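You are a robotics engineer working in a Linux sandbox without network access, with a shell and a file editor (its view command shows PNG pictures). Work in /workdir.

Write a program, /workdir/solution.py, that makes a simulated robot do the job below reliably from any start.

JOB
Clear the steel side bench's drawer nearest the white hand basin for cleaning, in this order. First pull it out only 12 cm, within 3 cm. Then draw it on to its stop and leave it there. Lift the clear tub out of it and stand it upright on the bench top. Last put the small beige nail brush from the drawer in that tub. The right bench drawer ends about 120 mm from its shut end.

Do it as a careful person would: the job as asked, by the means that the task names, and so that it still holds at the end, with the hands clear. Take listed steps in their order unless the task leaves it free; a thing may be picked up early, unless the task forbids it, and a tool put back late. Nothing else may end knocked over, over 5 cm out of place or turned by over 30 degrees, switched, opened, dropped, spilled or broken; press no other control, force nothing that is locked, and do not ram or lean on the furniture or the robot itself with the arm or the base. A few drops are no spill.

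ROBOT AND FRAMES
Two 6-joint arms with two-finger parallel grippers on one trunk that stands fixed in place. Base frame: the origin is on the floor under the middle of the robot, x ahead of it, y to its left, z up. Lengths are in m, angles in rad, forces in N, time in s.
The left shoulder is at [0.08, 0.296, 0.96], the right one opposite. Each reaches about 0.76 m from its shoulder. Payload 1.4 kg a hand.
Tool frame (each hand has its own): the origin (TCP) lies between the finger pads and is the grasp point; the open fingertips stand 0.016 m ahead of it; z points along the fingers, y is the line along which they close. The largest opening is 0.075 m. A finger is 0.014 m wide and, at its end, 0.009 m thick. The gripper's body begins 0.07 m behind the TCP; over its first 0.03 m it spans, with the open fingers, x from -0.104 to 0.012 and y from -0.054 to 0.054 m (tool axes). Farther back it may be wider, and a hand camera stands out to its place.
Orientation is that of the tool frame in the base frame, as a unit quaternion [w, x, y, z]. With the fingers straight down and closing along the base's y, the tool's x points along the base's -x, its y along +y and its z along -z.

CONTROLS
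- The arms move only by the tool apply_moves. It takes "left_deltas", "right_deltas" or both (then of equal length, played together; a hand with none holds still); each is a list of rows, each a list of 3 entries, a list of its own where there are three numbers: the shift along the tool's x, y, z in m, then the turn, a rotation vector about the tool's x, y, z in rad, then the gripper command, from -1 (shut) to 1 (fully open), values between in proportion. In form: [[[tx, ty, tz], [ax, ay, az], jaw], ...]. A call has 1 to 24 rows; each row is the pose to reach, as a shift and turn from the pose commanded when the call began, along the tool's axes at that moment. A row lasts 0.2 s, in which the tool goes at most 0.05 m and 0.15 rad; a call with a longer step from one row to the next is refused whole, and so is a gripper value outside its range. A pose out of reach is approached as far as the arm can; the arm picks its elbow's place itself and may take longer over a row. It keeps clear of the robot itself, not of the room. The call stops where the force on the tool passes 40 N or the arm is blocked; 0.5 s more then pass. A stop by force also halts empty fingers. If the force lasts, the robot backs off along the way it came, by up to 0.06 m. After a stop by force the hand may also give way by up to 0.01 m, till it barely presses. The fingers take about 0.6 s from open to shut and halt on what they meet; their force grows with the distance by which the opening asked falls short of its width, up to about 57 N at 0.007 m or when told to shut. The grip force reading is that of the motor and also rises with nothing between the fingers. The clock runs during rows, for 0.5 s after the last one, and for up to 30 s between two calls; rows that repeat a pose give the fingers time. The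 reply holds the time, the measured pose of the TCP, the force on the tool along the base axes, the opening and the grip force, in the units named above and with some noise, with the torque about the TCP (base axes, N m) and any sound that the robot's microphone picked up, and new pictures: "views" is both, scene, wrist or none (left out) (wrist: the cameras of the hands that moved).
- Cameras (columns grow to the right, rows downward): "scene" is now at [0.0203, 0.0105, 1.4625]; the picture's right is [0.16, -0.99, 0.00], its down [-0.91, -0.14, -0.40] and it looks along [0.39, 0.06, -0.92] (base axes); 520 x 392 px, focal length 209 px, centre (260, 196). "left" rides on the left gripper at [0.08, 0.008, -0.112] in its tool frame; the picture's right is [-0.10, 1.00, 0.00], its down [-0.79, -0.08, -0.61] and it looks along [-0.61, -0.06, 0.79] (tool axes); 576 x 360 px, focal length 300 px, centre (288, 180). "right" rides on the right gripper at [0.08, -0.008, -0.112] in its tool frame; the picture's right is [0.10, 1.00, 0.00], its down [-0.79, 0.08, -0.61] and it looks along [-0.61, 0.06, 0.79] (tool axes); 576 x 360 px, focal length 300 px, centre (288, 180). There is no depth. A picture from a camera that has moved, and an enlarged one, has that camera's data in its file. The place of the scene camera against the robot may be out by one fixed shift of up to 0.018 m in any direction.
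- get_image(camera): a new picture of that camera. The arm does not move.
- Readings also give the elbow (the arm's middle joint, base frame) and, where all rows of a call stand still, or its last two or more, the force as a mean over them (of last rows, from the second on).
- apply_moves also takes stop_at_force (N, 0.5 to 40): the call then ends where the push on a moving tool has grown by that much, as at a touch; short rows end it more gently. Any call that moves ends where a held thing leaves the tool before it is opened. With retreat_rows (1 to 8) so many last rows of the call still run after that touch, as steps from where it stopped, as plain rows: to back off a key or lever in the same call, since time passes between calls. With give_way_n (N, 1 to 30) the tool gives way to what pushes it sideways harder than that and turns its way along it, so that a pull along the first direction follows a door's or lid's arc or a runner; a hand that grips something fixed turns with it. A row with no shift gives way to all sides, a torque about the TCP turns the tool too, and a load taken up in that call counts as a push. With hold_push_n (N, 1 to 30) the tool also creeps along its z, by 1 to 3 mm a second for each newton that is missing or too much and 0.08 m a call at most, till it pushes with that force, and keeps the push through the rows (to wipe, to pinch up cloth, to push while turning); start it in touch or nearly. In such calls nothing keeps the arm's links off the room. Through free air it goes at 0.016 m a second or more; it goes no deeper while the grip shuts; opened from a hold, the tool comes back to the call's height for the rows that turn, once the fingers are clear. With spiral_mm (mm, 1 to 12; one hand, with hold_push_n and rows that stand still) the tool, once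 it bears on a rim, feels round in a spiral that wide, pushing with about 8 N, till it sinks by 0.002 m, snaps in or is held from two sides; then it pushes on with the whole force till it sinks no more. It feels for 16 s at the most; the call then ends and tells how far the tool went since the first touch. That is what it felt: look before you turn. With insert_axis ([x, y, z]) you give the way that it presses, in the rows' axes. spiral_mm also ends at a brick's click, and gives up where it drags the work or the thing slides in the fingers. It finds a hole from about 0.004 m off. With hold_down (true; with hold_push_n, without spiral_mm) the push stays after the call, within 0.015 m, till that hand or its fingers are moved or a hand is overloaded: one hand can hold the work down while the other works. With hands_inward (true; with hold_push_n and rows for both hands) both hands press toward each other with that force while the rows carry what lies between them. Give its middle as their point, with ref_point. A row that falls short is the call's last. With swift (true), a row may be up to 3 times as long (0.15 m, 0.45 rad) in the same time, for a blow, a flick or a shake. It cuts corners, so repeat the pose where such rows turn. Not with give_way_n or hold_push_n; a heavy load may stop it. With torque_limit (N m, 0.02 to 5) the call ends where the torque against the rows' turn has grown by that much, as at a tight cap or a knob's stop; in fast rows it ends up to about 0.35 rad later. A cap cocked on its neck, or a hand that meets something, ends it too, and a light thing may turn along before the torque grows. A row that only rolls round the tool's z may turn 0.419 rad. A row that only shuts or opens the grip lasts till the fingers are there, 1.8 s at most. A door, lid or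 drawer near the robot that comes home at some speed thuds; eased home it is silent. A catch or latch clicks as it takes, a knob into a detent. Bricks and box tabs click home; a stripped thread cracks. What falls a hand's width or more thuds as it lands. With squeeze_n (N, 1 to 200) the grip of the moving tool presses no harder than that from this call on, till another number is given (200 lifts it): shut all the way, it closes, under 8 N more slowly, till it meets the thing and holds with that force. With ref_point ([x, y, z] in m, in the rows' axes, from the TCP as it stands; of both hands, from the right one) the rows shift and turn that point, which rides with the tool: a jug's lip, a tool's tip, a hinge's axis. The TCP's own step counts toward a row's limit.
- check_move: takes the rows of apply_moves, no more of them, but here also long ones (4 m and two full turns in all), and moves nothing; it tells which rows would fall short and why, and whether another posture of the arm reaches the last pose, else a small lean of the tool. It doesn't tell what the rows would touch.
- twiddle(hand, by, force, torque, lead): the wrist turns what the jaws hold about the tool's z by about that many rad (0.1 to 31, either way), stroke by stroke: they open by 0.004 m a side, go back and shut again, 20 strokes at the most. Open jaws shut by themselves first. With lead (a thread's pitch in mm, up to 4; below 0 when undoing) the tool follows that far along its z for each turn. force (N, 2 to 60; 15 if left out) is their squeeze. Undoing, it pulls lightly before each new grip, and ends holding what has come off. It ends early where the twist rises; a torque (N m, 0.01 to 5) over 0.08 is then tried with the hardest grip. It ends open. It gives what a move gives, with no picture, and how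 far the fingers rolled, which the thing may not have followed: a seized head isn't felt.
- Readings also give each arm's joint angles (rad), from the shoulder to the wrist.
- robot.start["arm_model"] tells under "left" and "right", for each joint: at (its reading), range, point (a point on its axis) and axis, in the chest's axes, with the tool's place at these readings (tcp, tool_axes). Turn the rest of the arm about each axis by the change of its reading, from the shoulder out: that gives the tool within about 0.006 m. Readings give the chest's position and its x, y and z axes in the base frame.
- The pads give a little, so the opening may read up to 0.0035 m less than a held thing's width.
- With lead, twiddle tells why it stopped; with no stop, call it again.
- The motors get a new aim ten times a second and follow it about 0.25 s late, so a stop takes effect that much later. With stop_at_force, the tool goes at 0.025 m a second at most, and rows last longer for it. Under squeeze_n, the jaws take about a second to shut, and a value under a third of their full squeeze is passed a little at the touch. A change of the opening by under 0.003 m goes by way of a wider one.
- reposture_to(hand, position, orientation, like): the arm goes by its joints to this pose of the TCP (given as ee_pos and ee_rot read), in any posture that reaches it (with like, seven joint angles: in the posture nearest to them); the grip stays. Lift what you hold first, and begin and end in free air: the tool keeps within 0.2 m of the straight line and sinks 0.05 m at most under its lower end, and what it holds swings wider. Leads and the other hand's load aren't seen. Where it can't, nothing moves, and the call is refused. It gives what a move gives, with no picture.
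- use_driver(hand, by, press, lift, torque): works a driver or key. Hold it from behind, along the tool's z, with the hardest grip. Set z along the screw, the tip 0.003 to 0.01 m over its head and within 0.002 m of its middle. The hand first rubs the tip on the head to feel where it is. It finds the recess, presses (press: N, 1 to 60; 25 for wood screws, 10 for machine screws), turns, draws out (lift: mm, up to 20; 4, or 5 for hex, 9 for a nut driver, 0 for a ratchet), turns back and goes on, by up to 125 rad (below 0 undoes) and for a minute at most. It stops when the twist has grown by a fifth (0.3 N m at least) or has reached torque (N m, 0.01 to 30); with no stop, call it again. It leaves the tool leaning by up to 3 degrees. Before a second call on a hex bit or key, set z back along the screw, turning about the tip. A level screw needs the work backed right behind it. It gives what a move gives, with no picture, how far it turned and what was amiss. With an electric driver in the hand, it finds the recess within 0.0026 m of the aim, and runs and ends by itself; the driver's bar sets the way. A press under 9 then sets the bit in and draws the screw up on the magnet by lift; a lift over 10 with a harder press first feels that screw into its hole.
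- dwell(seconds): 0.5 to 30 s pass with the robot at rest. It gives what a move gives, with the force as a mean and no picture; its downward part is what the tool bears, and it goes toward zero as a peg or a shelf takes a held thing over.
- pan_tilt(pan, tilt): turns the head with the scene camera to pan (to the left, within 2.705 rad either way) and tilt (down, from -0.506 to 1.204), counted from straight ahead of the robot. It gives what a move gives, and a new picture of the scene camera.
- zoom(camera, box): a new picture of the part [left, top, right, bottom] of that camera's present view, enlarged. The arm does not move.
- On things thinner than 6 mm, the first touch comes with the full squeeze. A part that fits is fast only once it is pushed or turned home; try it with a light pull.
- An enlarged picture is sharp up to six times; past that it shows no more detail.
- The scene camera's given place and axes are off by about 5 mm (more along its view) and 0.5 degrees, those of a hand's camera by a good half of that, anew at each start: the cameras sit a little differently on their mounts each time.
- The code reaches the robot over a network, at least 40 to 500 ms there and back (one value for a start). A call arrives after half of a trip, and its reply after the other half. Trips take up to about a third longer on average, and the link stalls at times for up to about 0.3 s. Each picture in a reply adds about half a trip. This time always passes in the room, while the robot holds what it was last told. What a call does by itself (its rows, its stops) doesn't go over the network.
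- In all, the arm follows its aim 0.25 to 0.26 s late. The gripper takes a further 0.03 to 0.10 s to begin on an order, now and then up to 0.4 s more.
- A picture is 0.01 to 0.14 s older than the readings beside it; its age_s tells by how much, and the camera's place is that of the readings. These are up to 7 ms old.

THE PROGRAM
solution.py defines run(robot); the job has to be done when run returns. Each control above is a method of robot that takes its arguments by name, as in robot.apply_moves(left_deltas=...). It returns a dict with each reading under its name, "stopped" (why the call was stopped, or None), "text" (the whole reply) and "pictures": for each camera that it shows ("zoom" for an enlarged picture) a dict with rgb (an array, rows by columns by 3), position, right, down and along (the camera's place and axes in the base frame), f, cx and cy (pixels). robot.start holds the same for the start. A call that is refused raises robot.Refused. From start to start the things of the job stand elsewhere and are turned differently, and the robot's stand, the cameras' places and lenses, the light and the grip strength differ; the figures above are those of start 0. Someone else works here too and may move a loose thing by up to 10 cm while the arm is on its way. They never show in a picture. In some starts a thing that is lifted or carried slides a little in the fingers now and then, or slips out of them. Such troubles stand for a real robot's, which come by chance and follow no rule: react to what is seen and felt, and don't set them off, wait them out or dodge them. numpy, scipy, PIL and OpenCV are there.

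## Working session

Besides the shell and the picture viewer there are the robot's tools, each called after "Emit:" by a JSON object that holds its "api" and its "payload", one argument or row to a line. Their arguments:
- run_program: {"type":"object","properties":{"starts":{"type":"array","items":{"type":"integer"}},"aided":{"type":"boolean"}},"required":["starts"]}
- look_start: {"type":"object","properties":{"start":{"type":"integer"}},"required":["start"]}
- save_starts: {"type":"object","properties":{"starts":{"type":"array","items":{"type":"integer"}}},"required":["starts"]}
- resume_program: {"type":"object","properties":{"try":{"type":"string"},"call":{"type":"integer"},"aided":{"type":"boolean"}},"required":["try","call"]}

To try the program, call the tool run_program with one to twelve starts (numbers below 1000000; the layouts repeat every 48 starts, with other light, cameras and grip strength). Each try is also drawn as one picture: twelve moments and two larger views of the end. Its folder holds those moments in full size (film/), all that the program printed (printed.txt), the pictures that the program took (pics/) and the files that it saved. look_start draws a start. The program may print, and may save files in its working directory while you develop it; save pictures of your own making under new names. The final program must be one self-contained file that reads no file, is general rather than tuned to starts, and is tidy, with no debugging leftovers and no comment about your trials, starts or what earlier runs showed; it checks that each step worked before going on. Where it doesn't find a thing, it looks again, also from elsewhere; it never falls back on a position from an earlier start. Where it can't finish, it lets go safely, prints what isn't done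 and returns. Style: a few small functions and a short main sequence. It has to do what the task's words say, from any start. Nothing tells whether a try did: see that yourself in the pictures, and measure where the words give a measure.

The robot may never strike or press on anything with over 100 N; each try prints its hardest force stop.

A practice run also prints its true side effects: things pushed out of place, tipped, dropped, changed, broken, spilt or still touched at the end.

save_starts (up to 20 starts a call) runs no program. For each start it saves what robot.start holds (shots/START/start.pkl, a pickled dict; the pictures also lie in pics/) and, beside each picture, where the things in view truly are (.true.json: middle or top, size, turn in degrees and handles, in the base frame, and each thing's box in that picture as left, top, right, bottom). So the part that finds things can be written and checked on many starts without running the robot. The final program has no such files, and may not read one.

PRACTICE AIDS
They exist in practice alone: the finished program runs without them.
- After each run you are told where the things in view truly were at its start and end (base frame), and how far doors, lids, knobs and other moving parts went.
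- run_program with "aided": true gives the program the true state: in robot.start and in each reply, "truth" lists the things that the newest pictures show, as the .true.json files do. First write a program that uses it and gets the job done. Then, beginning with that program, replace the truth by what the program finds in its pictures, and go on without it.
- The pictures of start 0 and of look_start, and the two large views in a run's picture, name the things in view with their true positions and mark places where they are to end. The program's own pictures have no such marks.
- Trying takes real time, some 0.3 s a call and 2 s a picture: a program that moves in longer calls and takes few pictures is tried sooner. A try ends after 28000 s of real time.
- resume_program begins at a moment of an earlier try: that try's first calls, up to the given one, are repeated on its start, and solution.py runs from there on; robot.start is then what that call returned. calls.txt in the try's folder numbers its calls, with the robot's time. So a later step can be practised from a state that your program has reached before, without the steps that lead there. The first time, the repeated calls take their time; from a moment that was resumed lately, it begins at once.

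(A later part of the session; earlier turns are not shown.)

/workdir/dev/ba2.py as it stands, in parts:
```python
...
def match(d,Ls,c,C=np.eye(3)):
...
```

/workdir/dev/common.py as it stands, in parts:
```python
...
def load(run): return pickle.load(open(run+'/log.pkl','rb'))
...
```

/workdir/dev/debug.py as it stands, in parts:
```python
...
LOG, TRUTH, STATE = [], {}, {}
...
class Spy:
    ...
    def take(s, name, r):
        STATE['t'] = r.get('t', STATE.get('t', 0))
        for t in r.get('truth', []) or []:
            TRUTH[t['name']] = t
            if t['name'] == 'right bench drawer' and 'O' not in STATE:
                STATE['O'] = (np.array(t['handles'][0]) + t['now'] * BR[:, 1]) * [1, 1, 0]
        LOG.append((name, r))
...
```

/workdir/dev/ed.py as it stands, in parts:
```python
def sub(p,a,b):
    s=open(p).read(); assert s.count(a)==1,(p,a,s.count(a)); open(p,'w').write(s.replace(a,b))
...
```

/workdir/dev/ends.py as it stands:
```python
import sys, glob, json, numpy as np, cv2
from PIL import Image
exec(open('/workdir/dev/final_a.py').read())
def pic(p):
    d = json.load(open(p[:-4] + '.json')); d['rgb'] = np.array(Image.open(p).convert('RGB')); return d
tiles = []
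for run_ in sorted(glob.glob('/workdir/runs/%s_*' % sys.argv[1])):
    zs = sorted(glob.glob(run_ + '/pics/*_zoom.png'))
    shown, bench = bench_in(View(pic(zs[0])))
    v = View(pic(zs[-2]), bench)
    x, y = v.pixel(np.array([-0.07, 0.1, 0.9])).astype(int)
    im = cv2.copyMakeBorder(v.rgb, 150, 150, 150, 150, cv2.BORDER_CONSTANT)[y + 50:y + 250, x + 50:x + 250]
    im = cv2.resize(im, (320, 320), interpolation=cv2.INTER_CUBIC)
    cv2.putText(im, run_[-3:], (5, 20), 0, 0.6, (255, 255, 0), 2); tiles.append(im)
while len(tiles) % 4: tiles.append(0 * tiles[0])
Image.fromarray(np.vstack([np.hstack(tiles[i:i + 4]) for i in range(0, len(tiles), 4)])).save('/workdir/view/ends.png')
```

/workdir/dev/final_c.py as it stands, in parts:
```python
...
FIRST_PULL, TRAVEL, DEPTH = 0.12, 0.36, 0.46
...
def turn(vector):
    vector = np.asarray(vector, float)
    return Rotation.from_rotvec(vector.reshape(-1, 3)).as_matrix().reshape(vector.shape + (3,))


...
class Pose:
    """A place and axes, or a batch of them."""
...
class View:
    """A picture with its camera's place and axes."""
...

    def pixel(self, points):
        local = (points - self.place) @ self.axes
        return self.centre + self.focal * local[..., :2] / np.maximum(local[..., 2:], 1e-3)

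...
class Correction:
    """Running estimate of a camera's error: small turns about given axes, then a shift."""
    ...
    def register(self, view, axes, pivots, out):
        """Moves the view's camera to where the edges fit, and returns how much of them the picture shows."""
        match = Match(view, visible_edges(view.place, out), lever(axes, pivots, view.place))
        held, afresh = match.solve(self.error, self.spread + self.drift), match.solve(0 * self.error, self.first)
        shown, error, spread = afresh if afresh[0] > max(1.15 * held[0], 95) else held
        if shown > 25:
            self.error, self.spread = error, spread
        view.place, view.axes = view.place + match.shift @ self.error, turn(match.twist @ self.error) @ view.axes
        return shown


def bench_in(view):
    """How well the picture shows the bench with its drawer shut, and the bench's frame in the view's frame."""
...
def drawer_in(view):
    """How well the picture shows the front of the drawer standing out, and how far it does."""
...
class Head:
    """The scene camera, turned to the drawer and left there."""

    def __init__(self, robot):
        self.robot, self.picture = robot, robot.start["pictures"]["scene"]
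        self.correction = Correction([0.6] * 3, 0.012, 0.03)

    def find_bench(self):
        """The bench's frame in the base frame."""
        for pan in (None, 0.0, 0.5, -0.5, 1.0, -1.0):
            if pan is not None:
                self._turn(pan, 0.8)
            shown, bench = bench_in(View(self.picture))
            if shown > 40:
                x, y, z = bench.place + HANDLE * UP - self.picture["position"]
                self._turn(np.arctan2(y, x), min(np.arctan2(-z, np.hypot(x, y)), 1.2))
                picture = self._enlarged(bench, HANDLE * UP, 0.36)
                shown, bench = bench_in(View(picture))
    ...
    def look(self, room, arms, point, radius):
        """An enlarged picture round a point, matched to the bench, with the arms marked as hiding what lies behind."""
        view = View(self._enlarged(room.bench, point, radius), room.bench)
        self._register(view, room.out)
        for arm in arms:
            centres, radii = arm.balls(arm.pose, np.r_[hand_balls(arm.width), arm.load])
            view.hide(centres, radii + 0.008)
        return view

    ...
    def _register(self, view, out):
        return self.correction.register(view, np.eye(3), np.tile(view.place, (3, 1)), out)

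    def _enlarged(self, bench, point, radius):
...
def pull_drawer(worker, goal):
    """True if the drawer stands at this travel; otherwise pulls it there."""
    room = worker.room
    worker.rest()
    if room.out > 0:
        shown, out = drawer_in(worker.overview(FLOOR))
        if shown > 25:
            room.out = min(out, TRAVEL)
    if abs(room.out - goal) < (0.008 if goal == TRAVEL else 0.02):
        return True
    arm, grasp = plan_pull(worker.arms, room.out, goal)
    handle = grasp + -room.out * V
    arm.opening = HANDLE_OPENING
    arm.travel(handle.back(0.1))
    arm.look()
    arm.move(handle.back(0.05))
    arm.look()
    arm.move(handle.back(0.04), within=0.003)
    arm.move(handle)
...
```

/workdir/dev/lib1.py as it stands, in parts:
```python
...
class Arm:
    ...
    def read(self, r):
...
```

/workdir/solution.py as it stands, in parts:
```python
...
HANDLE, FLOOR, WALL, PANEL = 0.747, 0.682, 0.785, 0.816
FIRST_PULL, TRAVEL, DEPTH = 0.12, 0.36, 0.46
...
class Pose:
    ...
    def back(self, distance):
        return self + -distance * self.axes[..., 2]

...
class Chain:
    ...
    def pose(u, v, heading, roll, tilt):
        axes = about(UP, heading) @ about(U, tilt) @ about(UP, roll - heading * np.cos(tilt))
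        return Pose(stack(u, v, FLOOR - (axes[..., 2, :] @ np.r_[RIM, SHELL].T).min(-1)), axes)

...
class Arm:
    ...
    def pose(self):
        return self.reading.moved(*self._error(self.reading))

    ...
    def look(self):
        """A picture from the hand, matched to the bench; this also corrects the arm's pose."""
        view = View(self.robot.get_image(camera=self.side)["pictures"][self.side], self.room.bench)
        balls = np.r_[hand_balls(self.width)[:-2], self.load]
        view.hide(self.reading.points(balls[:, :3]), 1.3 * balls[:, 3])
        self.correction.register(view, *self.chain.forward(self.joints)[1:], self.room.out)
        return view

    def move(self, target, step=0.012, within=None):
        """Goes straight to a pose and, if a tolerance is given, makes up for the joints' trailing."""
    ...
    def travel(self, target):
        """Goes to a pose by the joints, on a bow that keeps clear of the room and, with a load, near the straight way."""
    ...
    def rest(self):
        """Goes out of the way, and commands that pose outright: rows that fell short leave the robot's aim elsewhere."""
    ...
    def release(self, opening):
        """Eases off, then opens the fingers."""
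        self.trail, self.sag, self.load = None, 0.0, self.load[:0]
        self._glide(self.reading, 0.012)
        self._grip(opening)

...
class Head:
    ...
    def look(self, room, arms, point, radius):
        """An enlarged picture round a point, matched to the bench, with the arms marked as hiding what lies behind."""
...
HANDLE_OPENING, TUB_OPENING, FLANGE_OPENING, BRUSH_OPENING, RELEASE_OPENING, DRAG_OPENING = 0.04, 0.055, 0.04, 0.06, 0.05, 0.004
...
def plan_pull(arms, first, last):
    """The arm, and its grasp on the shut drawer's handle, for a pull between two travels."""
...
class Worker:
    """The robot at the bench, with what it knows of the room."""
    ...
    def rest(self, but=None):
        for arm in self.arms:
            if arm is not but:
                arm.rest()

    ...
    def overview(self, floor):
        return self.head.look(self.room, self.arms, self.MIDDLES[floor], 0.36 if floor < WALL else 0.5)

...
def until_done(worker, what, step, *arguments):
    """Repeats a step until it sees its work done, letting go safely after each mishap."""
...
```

```bash
cd /workdir; python3 dev/first.py 040; python3 dev/ends.py 040; cat dev/debug.py; cat dev/dr.py
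```

```text
start184 first pull 120 mm (support 43)
start185 first pull 120 mm (support 44)
start186 first pull 122 mm (support 40)
start187 first pull 120 mm (support 44)
start188 first pull 122 mm (support 50)
start189 first pull 120 mm (support 42)
start190 first pull 120 mm (support 35)
start191 first pull 116 mm (support 46)
start192 first pull 120 mm (support 40)
start193 first pull 120 mm (support 51)
start194 first pull 122 mm (support 48)
start195 first pull 120 mm (support 46)


# ================================================================ debug add-on
import pickle, time, traceback, sys
np.set_printoptions(precision=3, suppress=True, linewidth=170)
LOG, TRUTH, STATE = [], {}, {}
BR = np.column_stack([unit(np.array([1., -1, 0])), unit(np.array([1., 1, 0])), UP])
def note(*a): print('%5.0f' % STATE.get('t', 0), *a, file=open('detail.txt', 'a'))
def yaw_of(p): return np.degrees(np.arctan2(p.axes[1, 0], p.axes[0, 0]))
def true_pose(name):
    t = TRUTH.get(name)
    if t is None or 'O' not in STATE: return None
    p = (np.array(t['centre']) - STATE['O']) @ BR; p[2] = t['foot_top_z'][0]
    return Pose(p, about(UP, np.radians(t['yaw'] + 45)))
def caller():
    f = sys._getframe(2); names = []
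    while f:
        if f.f_code.co_name not in ('call', 'wrapped', 'run', '_run', '<lambda>', '_play', '<module>', 'until_done', '_glide', '<listcomp>', 'best_of', '_grip') and f.f_code.co_filename == caller.__code__.co_filename: names.append(f.f_code.co_name)
        f = f.f_back
    return '.'.join(names[::-1])
class Spy:
    def __init__(s, robot): s.robot, s.start, s.Refused, s.n = robot, robot.start, robot.Refused, 0; s.take('start', robot.start)
    def take(s, name, r):
        STATE['t'] = r.get('t', STATE.get('t', 0))
        for t in r.get('truth', []) or []:
            TRUTH[t['name']] = t
            if t['name'] == 'right bench drawer' and 'O' not in STATE:
                STATE['O'] = (np.array(t['handles'][0]) + t['now'] * BR[:, 1]) * [1, 1, 0]
        LOG.append((name, r))
    def __getattr__(s, name):
        def call(**kw):
            try: r = getattr(s.robot, name)(**kw)
            except s.Refused as e: note('TEXT refused', name, e); raise
            s.n += 1; who = caller(); s.take(who, r)
            if name == 'reposture_to': note('#%d reposture' % s.n, kw['hand'], np.round(1000 * (np.array(kw['position']) - r[kw['hand'] + '_ee_pos'])), [l[:150] for l in r['text'].split('\n') if not l.startswith(('t:', 'left_', 'right_', 'chest', 'head', 'truth'))])
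            if name == 'apply_moves':
                side = [k for k in kw if k.endswith('deltas')][0][:-7]
                STATE['last'] = '#%d %s %s rows %d f %s w %.4f g %.0f %s' % (s.n, who, side[0], len(kw[side + '_deltas']), np.round(np.array(r[side + '_wrist_force']) @ BR).astype(int), r[side + '_width'], r[side + '_gripper_force'], r['stopped'] or '')
                for l in r['text'].split('\n'):
                    if not l.startswith(('t:', 'left', 'right', 'chest', 'head', 'truth')): note('TEXT', l[:200])
            return r
        return call
def after(owner, name, fn):
    old = getattr(owner, name) if owner else globals()[name]
    def wrapped(*a, **k):
        r = old(*a, **k); fn(r, *a); return r
    setattr(owner, name, wrapped) if owner else globals().__setitem__(name, wrapped)
def show_find(name):
    def fn(r, view, floor, *a):
        t = true_pose(name) if floor else None
        e = '' if t is None else 'err %s %.0f tilt %s' % (np.round(1000 * (r[1].place - t.place)), wrap(yaw_of(r[1]) - yaw_of(t), 180), TRUTH[name].get('tilt'))
        note('  find', name, 'head' if view.place[2] > 1.4 else 'hand', floor, '%.2f' % r[0], r[1].place, '%.0f' % yaw_of(r[1]), e)
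    return fn
after(None, 'tub_in', show_find('clear tub')); after(None, 'brush_in', show_find('nail brush'))
THE_TUB, THE_BRUSH = THE_TUB._replace(finder=tub_in), THE_BRUSH._replace(finder=brush_in)
after(None, 'drawer_in', lambda r, *a: note('  drawer', np.round(r, 3), TRUTH.get('right bench drawer', {}).get('now')))
def show_reg(r, c, view, *a):
    note('  reg %.0f' % r, np.round(np.degrees(c.error[:-3]), 1), np.round(1000 * c.error[-3:]))
    LOG[-1][1]['view'] = (view.place, view.axes, view)
after(Correction, 'register', show_reg)
def show_bench(r, *a):
    STATE['bench'] = r
    if 'O' in STATE: note('  bench err', np.round(1000 * (r.place - STATE['O']) @ BR), np.round(yaw_of(r) + 45, 2), 'base', (-STATE['O'] @ BR)[:2])
after(Head, 'find_bench', show_bench)
def held_note(a):
    if a.opening > 0 or a.width < 0.012: return ''
    n = 'nail brush' if a.width > 0.027 else 'clear tub'; t = TRUTH.get(n)
    if not t or 'O' not in STATE: return ''
    c = (np.array(t['centre']) - STATE['O']) @ BR
    return '| in hand %s foot %.3f tilt %s' % (np.round(1000 * (c - a.pose.place) @ a.pose.axes).astype(int), t['foot_top_z'][0], t['tilt'])
after(Arm, '_play', lambda r, a, *k: note(STATE['last'], 'at', a.pose.place, 'lag', np.round(1000 * (a.aim.place - a.reading.place)).astype(int), '%.0f' % np.degrees(norm(a.aim.offset(a.reading)[1])), held_note(a)))
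_search = search
def search(cost, ranges, count=2000):
    t = time.time(); r = _search(cost, ranges, count); who = caller().split('.')[-1]
    if who != 'travel' or r[0] > 40: note('  search', who, '%.1f' % r[0], np.round(r[1], 3).tolist())
    return r
_Failed = Failed.__init__
def _failed(s, *a): _Failed(s, *a); note('FAILED', *a)
Failed.__init__ = _failed
_run = run
def run(robot):
    try:
        _run(Spy(robot))
    except Exception:
        print(traceback.format_exc()[-700:])
    if TRUTH:
        t, b = true_pose('clear tub'), true_pose('nail brush')
        if t and b: print('END out', TRUTH['right bench drawer']['now'], 'tub', t.place, TRUTH['clear tub']['tilt'], 'brush', b.place - t.place)
    for n, r in LOG:
        if 'view' in r: r['view'] = r['view'][:2] + (r['view'][2].seen,)
    b = STATE.get('bench', Pose())
    pickle.dump(LOG + [('bench', {'bench': (b.place, b.axes)})], open('log.pkl', 'wb'))
after(None, 'tilted_tub_in', lambda r, *a: note('  tilted', '%.2f' % r[0], r[1].place, r[1].axes[:, 2], TRUTH.get('clear tub', {}).get('tilt')))
import sys, re, pickle, numpy as np
# condensed log of the brush part: dr.py RUN from to
L = open('/workdir/runs/%s/detail.txt' % sys.argv[1]).read().split('\n'); a, b = map(int, sys.argv[2:4])
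for l in L:
    if not l.strip() or not l.split()[0].isdigit() or not a <= int(l.split()[0]) <= b: continue
    if re.search(r'stops so far|clear tub|rest\.|reposture|brush head 0.86|plan_release|plan_survey|let_go|plan_brush', l): continue
    if ' reg ' in l and l.count('[') == 2 and len(l.split('[')[1].split()) <= 4: continue
    l = re.sub(r'put_brush\.|approach\.|find nail brush | w 0\.\d+ g \d+| rows \d+| 0\.682', '', l)
    print(re.sub(r'\[ ', '[', re.sub(r' +', ' ', l))[:135])
```

```bash
cd /workdir; cat > dev/endout.py <<'EOF'
# drawer's end travel against the picture taken right after the second pull, camera correction held fixed
import sys, glob, json, numpy as np, cv2
from PIL import Image
exec(open('/workdir/dev/final_c.py').read())
def pic(p):
    d = json.load(open(p[:-4] + '.json')); d = d.get('camera', d)
    d['rgb'] = np.array(Image.open(p).convert('RGB')); return d
for pat in sys.argv[1:]:
  line = []
  for run_ in sorted(glob.glob('/workdir/runs/%s*' % pat)):
    zs = sorted(glob.glob(run_ + '/pics/*_zoom.png'))
    p0 = pic(zs[0])
    shown, bench = bench_in(View(p0))
    c = Correction([0.6] * 3, 0.012, 0.03)
    v = View(p0, bench); c.register(v, np.eye(3), np.tile(v.place, (3, 1)), 0.0)
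    bench = bench @ Pose(-c.error[3:] * [1, 1, 0]); c.error[3:5] = 0
    for i, z in enumerate(zs[1:4]):
        v = View(pic(z), bench); c.register(v, np.eye(3), np.tile(v.place, (3, 1)), 0.12 if i < 2 else TRAVEL)
    s0, o0 = drawer_in(v)
    v = View(pic(zs[-1]), bench); v.place, v.axes = v.place + c.error[3:], turn(c.error[:3]) @ v.axes
    s1, o1 = drawer_in(v)
    line.append('%s:%.0f>%.0f(%.0f)' % (run_.split('start')[1], 1000 * o0, 1000 * o1, s1))
  print(pat, ' '.join(line), flush=True)
EOF
ls runs | cut -c1-3 | uniq -c | tail -14; grep -n "def plan_pull" -B2 -A28 src/e_plan.py
```

```text
     12 027
     12 028
     12 029
      5 030
      6 031
      6 032
      8 033
     12 034
     12 035
     12 036
     12 037
      5 038
     12 039
     12 040
44-
45-
46:def plan_pull(arms, first, last):
47-    """The arm, and its grasp on the shut drawer's handle, for a pull between two travels."""
48-    def grasp(pitch, yaw, along):
49-        axes = about(U, np.pi / 2 - pitch) @ about(V, yaw) @ DOWNWARD
50-        return Pose(stack(along, 0, HANDLE), axes).back(0.006)
51-
52-    def cost(arm, pitch, yaw, along):
53-        held, balls = grasp(pitch, yaw, along), hand_balls(HANDLE_OPENING)[2:]
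54-        start, end = held + -first * V, held + -(last + 0.015) * V
55-        return (way_cost(arm, start.back(0.1), start, 3, balls, out=first) + arm.cost(start.back(0.1), balls, out=first)
56-                + way_cost(arm, end, end.back(0.035), 2, balls, out=last)
57-                + (pitch - 0.44) ** 2 + yaw ** 2 + 10 * np.abs(along) + 0.5 * (arm.side == "left"))
58-
59-    arm, values = safe(best_of(arms, cost, [(0.2, 0.8), (-0.7, 0.7), (-0.022, 0.022)], 800), "pull the drawer")
60-    return arm, grasp(*values)
61-
62-
63-def plan_survey(arm, point):
64-    """A pose from which the hand's camera looks down on a point, past the fingers."""
65-    def pose(heading, tilt, distance):
66-        return Pose(point, pointing(arm.bearing(point) + heading, tilt)) @ Pose(stack(0.35 * distance - 0.08, 0, 0.112 - distance))
67-
68-    def cost(heading, tilt, distance):
69-        return (arm.cost(pose(heading, tilt, distance), hand_balls(WIDEST), 0.06)
70-                + heading ** 2 + (tilt - 0.2) ** 2 + 3 * np.abs(distance - 0.33))
71-
72-    return pose(*search(cost, [(-0.8, 0.8), (-0.2, 0.9), (0.25, 0.5)], 400)[1])
73-
74-
```

View /workdir/view/ends.png

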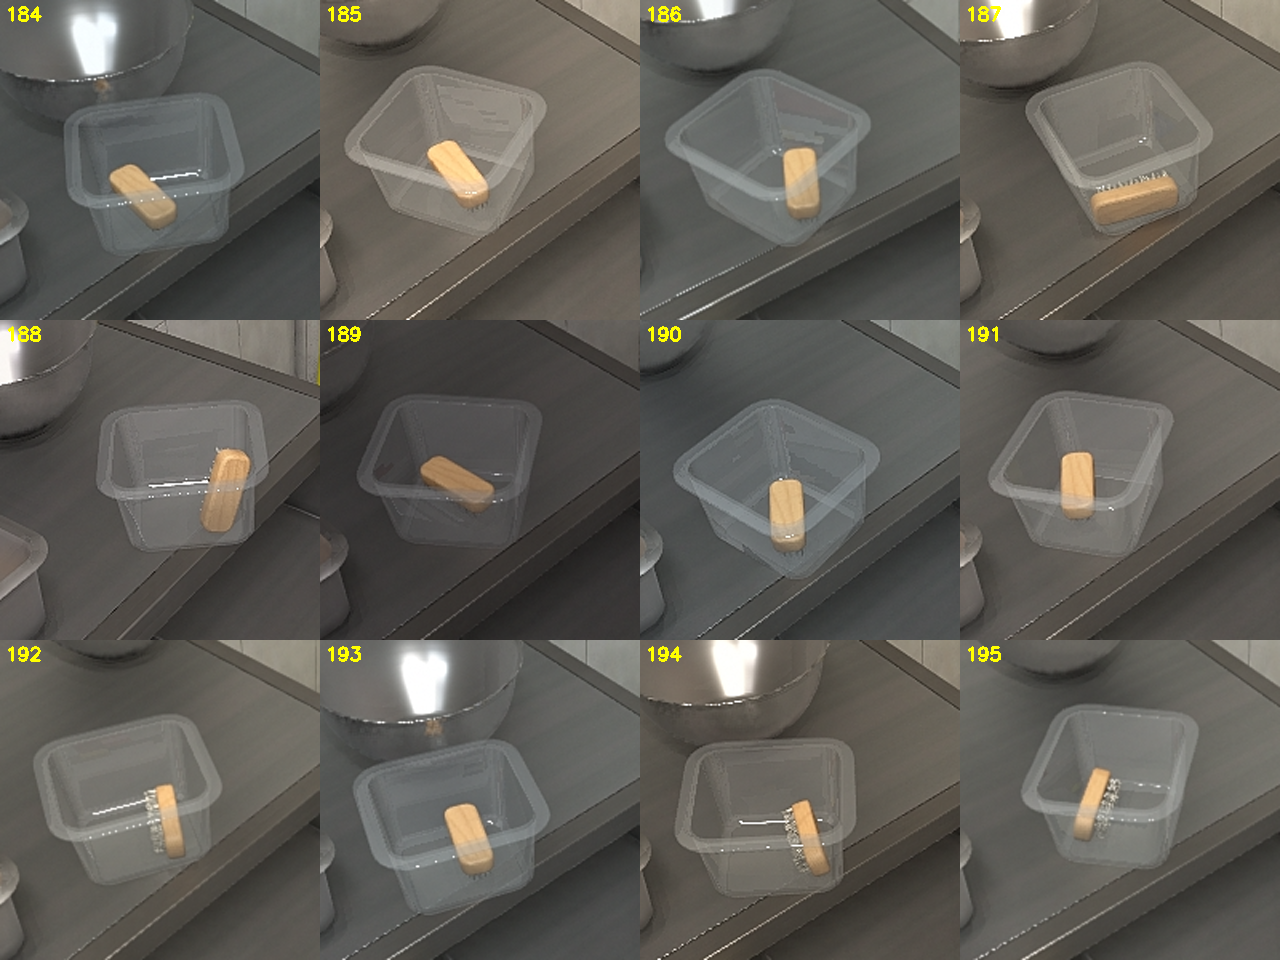

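```bash
cd /workdir; (python3 dev/endout.py 027 028 029 034 > /tmp/a.txt &) ; python3 dev/endout.py 035 036 037 040 > /tmp/b.txt; sleep 20; cat /tmp/a.txt /tmp/b.txt; for r in 027 028 029 034 035 036 037; do ls -d runs/${r}_* | head -1; done
```

```text
035 148:362>362(44) 149:362>362(32) 150:362>362(44) 151:362>362(43) 152:364>364(42) 153:362>362(45) 154:362>362(48) 155:362>362(51) 156:362>362(40) 157:362>362(39) 158:362>362(43) 159:362>362(42)
036 160:364>362(46) 161:362>362(48) 162:362>362(43) 163:362>362(36) 164:364>364(41) 165:362>362(42) 166:362>362(51) 167:362>362(46) 168:362>362(40) 169:362>362(46) 170:362>362(53) 171:362>362(44)
037 172:362>362(43) 173:362>362(40) 174:362>362(47) 175:362>362(46) 176:362>362(46) 177:362>362(44) 178:362>362(46) 179:362>362(50) 180:362>362(47) 181:364>364(41) 182:362>362(40) 183:362>362(47)
040 184:362>362(40) 185:362>362(46) 186:362>362(49) 187:364>362(41) 188:362>362(50) 189:362>362(46) 190:362>362(45) 191:362>350(43) 192:362>362(44) 193:362>362(52) 194:362>362(50) 195:362>362(47)
runs/027_start100
runs/028_start112
runs/029_start124
runs/034_start136
runs/035_start148
runs/036_start160
runs/037_start172Traceback (most recent call last):
  File "/workdir/dev/endout.py", line 12, in <module>
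    p0 = pic(zs[0])
             ~~^^^
IndexError: list index out of range
```

```bash
cd /workdir; cp -r src src_v5_backup 2>/dev/null; cat dev/ed.py; cat > /tmp/e1.py <<'EOF'
exec(open('/workdir/dev/ed.py').read())
sub(D, '''    """The scene camera, turned to the drawer and left there."""

    def __init__(self, robot):
        self.robot, self.picture = robot, robot.start["pictures"]["scene"]
        self.correction = Correction([0.6] * 3, 0.012, 0.03)
''', '''    """The scene camera, turned to the drawer and left there.

    Its correction is held between pulls, so that a drawer pushed in is not taken for an error of the camera.
    """

    def __init__(self, robot):
        self.robot, self.picture = robot, robot.start["pictures"]["scene"]
        self.correction, self.held = Correction([0.6] * 3, 0.012, 0.03), False
''')
sub(D, '''        view = View(self._enlarged(room.bench, point, radius), room.bench)
        self._register(view, room.out)
''', '''        view = View(self._enlarged(room.bench, point, radius), room.bench)
        if self.held:
            view.correct(self.correction.error[3:], self.correction.error[:3])
        else:
            self._register(view, room.out)
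''')
sub(A, '''    def pixel(self, points):
''', '''    def correct(self, shift, twist):
        self.place, self.axes = self.place + shift, turn(twist) @ self.axes

    def pixel(self, points):
''')
sub(A, '''        view.place, view.axes = view.place + match.shift @ self.error, turn(match.twist @ self.error) @ view.axes
''', '''        view.correct(match.shift @ self.error, match.twist @ self.error)
''')
sub(F, '''    if abs(room.out - goal) < (0.008 if goal == TRAVEL else 0.02):
        return True
''', '''    worker.head.held = there = abs(room.out - goal) < (0.005 if goal == TRAVEL else 0.02)
    if there:
        return True
''')
EOF
python3 /tmp/e1.py; diff <(cat src/[a-f]_*.py) dev/final_c.py; ls shots | wc -l; ls dev; df -h /workdir | tail -1; sed -n 1,45p src/e_plan.py
```

```text
def sub(p,a,b):
    s=open(p).read(); assert s.count(a)==1,(p,a,s.count(a)); open(p,'w').write(s.replace(a,b))
def cut(p,a,b):
    s=open(p).read(); i=s.index(a); j=s.index(b,i) if b else len(s); open(p,'w').write(s[:i]+s[j:]); return s[i:j]
A,B,Cf,D,E,F=('/workdir/src/%s.py'%n for n in ('a_base','b_chain','c_find','d_arm','e_plan','f_steps'))
156,158d155
<     def correct(self, shift, twist):
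<         self.place, self.axes = self.place + shift, turn(twist) @ self.axes
< 
340c337
<         view.correct(match.shift @ self.error, match.twist @ self.error)
---
>         view.place, view.axes = view.place + match.shift @ self.error, turn(match.twist @ self.error) @ view.axes
788,791c785
<     """The scene camera, turned to the drawer and left there.
< 
<     Its correction is held between pulls, so that a drawer pushed in is not taken for an error of the camera.
<     """
---
>     """The scene camera, turned to the drawer and left there."""
795c789
<         self.correction, self.held = Correction([0.6] * 3, 0.012, 0.03), False
---
>         self.correction = Correction([0.6] * 3, 0.012, 0.03)
818,821c812
<         if self.held:
<             view.correct(self.correction.error[3:], self.correction.error[:3])
<         else:
<             self._register(view, room.out)
---
>         self._register(view, room.out)
1184,1185c1175
<     worker.head.held = there = abs(room.out - goal) < (0.005 if goal == TRAVEL else 0.02)
<     if there:
---
>     if abs(room.out - goal) < (0.008 if goal == TRAVEL else 0.02):
48
ba.py
ba2.py
ba3.py
ba4.py
ba5.py
bs.py
bset.py
bt.py
bt2.py
bt3.py
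bt4.py
bt5.py
bt6.py
build.sh
common.py
d.sh
debug.py
dr.py
drop.py
drop2.py
drop3.py
e1.py
e2.py
e3.py
e4.py
e5.py
ed.py
endout.py
ends.py
ev.py
final_a.py
final_b.py
final_c.py
first.py
g.py
g2.py
gs.py
held.py
kn.py
lags.py
land.py
lib0.py
lib1.py
lm.py
ly.pkl
ly.py
ly2.py
ly3.py
ly4.py
ly5.py
ly6.py
lyp.pkl
mont.py
outs.py
reach.py
rear.py
rear2.py
regs.py
s.sh
src.py
summ.py
t1.py
t10.py
t11.py
t12.py
t13.py
t14.py
t2.py
t3.py
t4.py
t5.py
t6.py
t7.py
t8.py
t9.py
tips.py
tr.py
tv.py
tv2.py
vp.py
wv.py
/dev/vda        252G   11G   71G  13% /


# ---------------------------------------------------------------- choosing the grasps

DOWNWARD = np.diag([-1.0, 1.0, -1.0])
HANDLE_OPENING, TUB_OPENING, FLANGE_OPENING, BRUSH_OPENING, RELEASE_OPENING, DRAG_OPENING = 0.04, 0.055, 0.04, 0.06, 0.05, 0.004
BRUSH_CORE = stack(np.linspace(-0.032, 0.032, 5), 0, BRUSH_HEIGHT / 2)

Plan = namedtuple("Plan", "cost arm values")


def pointing(yaw, tilt, lean=0.0):
    """Tool axes with the fingers down, tilted toward the heading yaw and leant across it."""
    return about(UP, yaw) @ about(U, lean) @ about(V, -tilt) @ DOWNWARD


def standing(u, v, z, yaw):
    return Pose(stack(u, v, z), about(UP, yaw))


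def hover(grasp):
    """A pose behind and above a grasp, and out from under the bench top."""
    above = grasp.back(0.06) + 0.05 * UP
    return above + np.minimum(EDGE - 0.06 - above.place[..., 1:2], 0) * (grasp.place[..., 2:] < APRON) * V


def raised(pose):
    return pose + np.maximum(TOP + 0.07 - pose.place[..., 2:], 0) * UP


def way_cost(arm, first, last, count, balls, wish=0.02, **changes):
    return arm.cost(first.line(last, np.linspace(0, 1, count)), balls, wish, **changes).max(0)


def best_of(arms, cost, ranges, count=2000):
    """The arm and the parameters that cost least."""
    found = [(arm, *search(lambda *values: cost(arm, *values), ranges, count)) for arm in arms]
    return min((Plan(least, arm, values) for arm, least, values in found), key=lambda plan: plan.cost)


def safe(plan, what):
    require(plan.cost < 20, f"there is no safe way to {what}")
    return plan.arm, plan.values
```

```bash
cd /workdir; cat > dev/push.py <<'EOF'

# practice only: push the drawer in a little, unnoticed, and see whether the last check pulls it back
def _run(robot):
    worker = Worker(robot)
    until_done(worker, "first", pull_drawer, FIRST_PULL)
    until_done(worker, "second", pull_drawer, TRAVEL)
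    room = worker.room
    arm, grasp = plan_pull(worker.arms, TRAVEL, TRAVEL)
    handle = grasp + -TRAVEL * V
    arm.opening = HANDLE_OPENING
    arm.travel(handle.back(0.1)); arm.look(); arm.move(handle.back(0.05)); arm.look()
    arm.move(handle.back(0.04), within=0.003); arm.move(handle)
    arm.take(0.005, 0.017, "the handle")
    arm.move(arm.pose + 0.016 * V)
    arm.release(HANDLE_OPENING); arm.move(arm.pose.back(0.035)); worker.rest()
    shown, out = drawer_in(worker.overview(FLOOR))
    print('pushed: seen %.3f true %.4f' % (out, TRUTH['right bench drawer']['now']), arm.side)
    until_done(worker, "leave the drawer at its stop", pull_drawer, TRAVEL)
    print('after: true %.4f' % TRUTH['right bench drawer']['now'], 'mishaps', worker.mishaps)
    TRUTH.clear()
EOF
cat src/[a-f]_*.py dev/debug.py dev/push.py > solution.py; python3 -m py_compile solution.py; sed -n 1,30p dev/ly6.py; sed -n 1,40p dev/common.py
```

```text
exec(open("/workdir/dev/ly.py").read().rsplit("\nif __name__",1)[0])
def more(run,idx):
    L=C.load('runs/'+run); O=C.origin(C.snum(run)); t=C.tr(L[idx[0]][1])['clear tub']
    return (run,[logged(L[i][1]) for i in idx],(np.array(t['centre'])-O)@C.BR,t)
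S=[more('023_start1',[124,129,134]),more('023_start9',[81,85,90]),more('023_start17',[147,151,156])]+S
_s=search
def search(*a):
    r=_s(*a); global line; line+=' %.2f'%-r[0]; return r
for run,views,c,t in S:
    line=run+' %d'%t['tilt']
    for k in range(2):
        line+=' |'; t0=time.time(); s,p=tilted_tub_in(views); line+=' %s h%.0f t%.0f y%.0f'%(np.round(1000*(p.points(0.05*UP[None])[0]-c)).astype(int),np.degrees(np.arctan2(*p.axes[1::-1,2])),np.degrees(np.arccos(p.axes[2,2])),wrap(yaw_of(p)-45-t['yaw'],180))
    print(line,'%.0fs'%(time.time()-t0))
import sys; sys.path.insert(0,'/workdir/dev')
exec(open('/workdir/dev/lib0.py').read()+open('/workdir/dev/lib1.py').read())
import cv2,glob,json
from mont import montage
np.set_printoptions(precision=3,suppress=True,linewidth=160)
U=unit([1,-1,0]); V=unit([1,1,0]); BR=np.column_stack([U,V,UP])
def load(run): return pickle.load(open(run+'/log.pkl','rb'))
def get(L,n,i=0): return [r for m,r in L if m==n][i]
def tr(r): return {t['name']:t for t in r.get('truth',[])}
def origin(start):
    t=json.load(open(f'/workdir/shots/{start%48}/pics/000_scene.true.json'))['things']
    h=np.array([x for x in t if x['name']=='right bench drawer'][0]['handles'][0]); h[2]=0
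    return h
def snum(run): return int(run.rstrip('/').split('start')[-1].split('_')[0])
def rect(pic,O,A,B,ar,br,S=1000,grid=0.02,gamma=0.8):
    a,b=np.meshgrid(np.arange(*ar,1/S),np.arange(br[1],br[0],-1/S))
    uv=project(pic,O+a[...,None]*A+b[...,None]*B).astype(np.float32)
    im=cv2.remap(pic['rgb'][:,:,::-1],uv[...,0],uv[...,1],cv2.INTER_CUBIC)
    im=(255*(im/255.)**gamma).astype(np.uint8)
    if grid:
        ga=np.arange(np.ceil(ar[0]/grid),ar[1]/grid)*grid; gb=np.arange(np.ceil(br[0]/grid),br[1]/grid)*grid
        for x in ga:
            for y in gb: cv2.circle(im,(int(round((x-ar[0])*S)),int(round((br[1]-y)*S))),1,(0,0,255),-1)
        for x in ga[::2]: cv2.putText(im,'%d'%round(x*100),(int((x-ar[0])*S)-8,12),0,0.4,(0,255,255))
        for y in gb[::2]: cv2.putText(im,'%d'%round(y*100),(2,int((br[1]-y)*S)+4),0,0.4,(0,255,255))
    return im
```

```bash
cd /workdir; python3 - <<'EOF'
import json, numpy as np
BR = np.column_stack([np.array([1., -1, 0])/2**.5, np.array([1., 1, 0])/2**.5, [0,0,1]])
rows=[]
for s in range(48):
    t=json.load(open(f'/workdir/shots/{s}/pics/000_scene.true.json'))['things']
    d=[x for x in t if x['name']=='right bench drawer']
    if not d: print(s,'none'); continue
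    h=np.array(d[0]['handles'][0]); e=h-0.36*BR[:,1]
    rows.append((e[0],e[1],s))
rows.sort()
print(' '.join('%d:(%.2f,%.2f)'%(s,x,y) for x,y,s in rows))
EOF
```

```text
14:(0.35,-0.22) 23:(0.35,-0.22) 27:(0.35,-0.22) 41:(0.35,-0.22) 0:(0.39,-0.26) 4:(0.39,-0.26) 6:(0.39,-0.26) 7:(0.39,-0.26) 9:(0.39,-0.26) 11:(0.39,-0.26) 12:(0.39,-0.26) 15:(0.39,-0.26) 17:(0.39,-0.26) 18:(0.39,-0.26) 24:(0.39,-0.26) 28:(0.39,-0.26) 29:(0.39,-0.26) 31:(0.39,-0.26) 33:(0.39,-0.26) 34:(0.39,-0.26) 38:(0.39,-0.26) 45:(0.39,-0.26) 46:(0.39,-0.26) 2:(0.39,-0.19) 3:(0.39,-0.19) 10:(0.39,-0.19) 22:(0.39,-0.19) 25:(0.39,-0.19) 30:(0.39,-0.19) 32:(0.39,-0.19) 35:(0.39,-0.19) 26:(0.39,-0.12) 36:(0.39,-0.12) 42:(0.39,-0.12) 5:(0.42,-0.29) 13:(0.42,-0.29) 1:(0.42,-0.22) 8:(0.42,-0.22) 16:(0.42,-0.22) 37:(0.42,-0.22) 39:(0.42,-0.22) 43:(0.42,-0.22) 47:(0.42,-0.22) 19:(0.46,-0.33) 21:(0.46,-0.33) 20:(0.46,-0.26) 40:(0.46,-0.26) 44:(0.53,-0.40)
```

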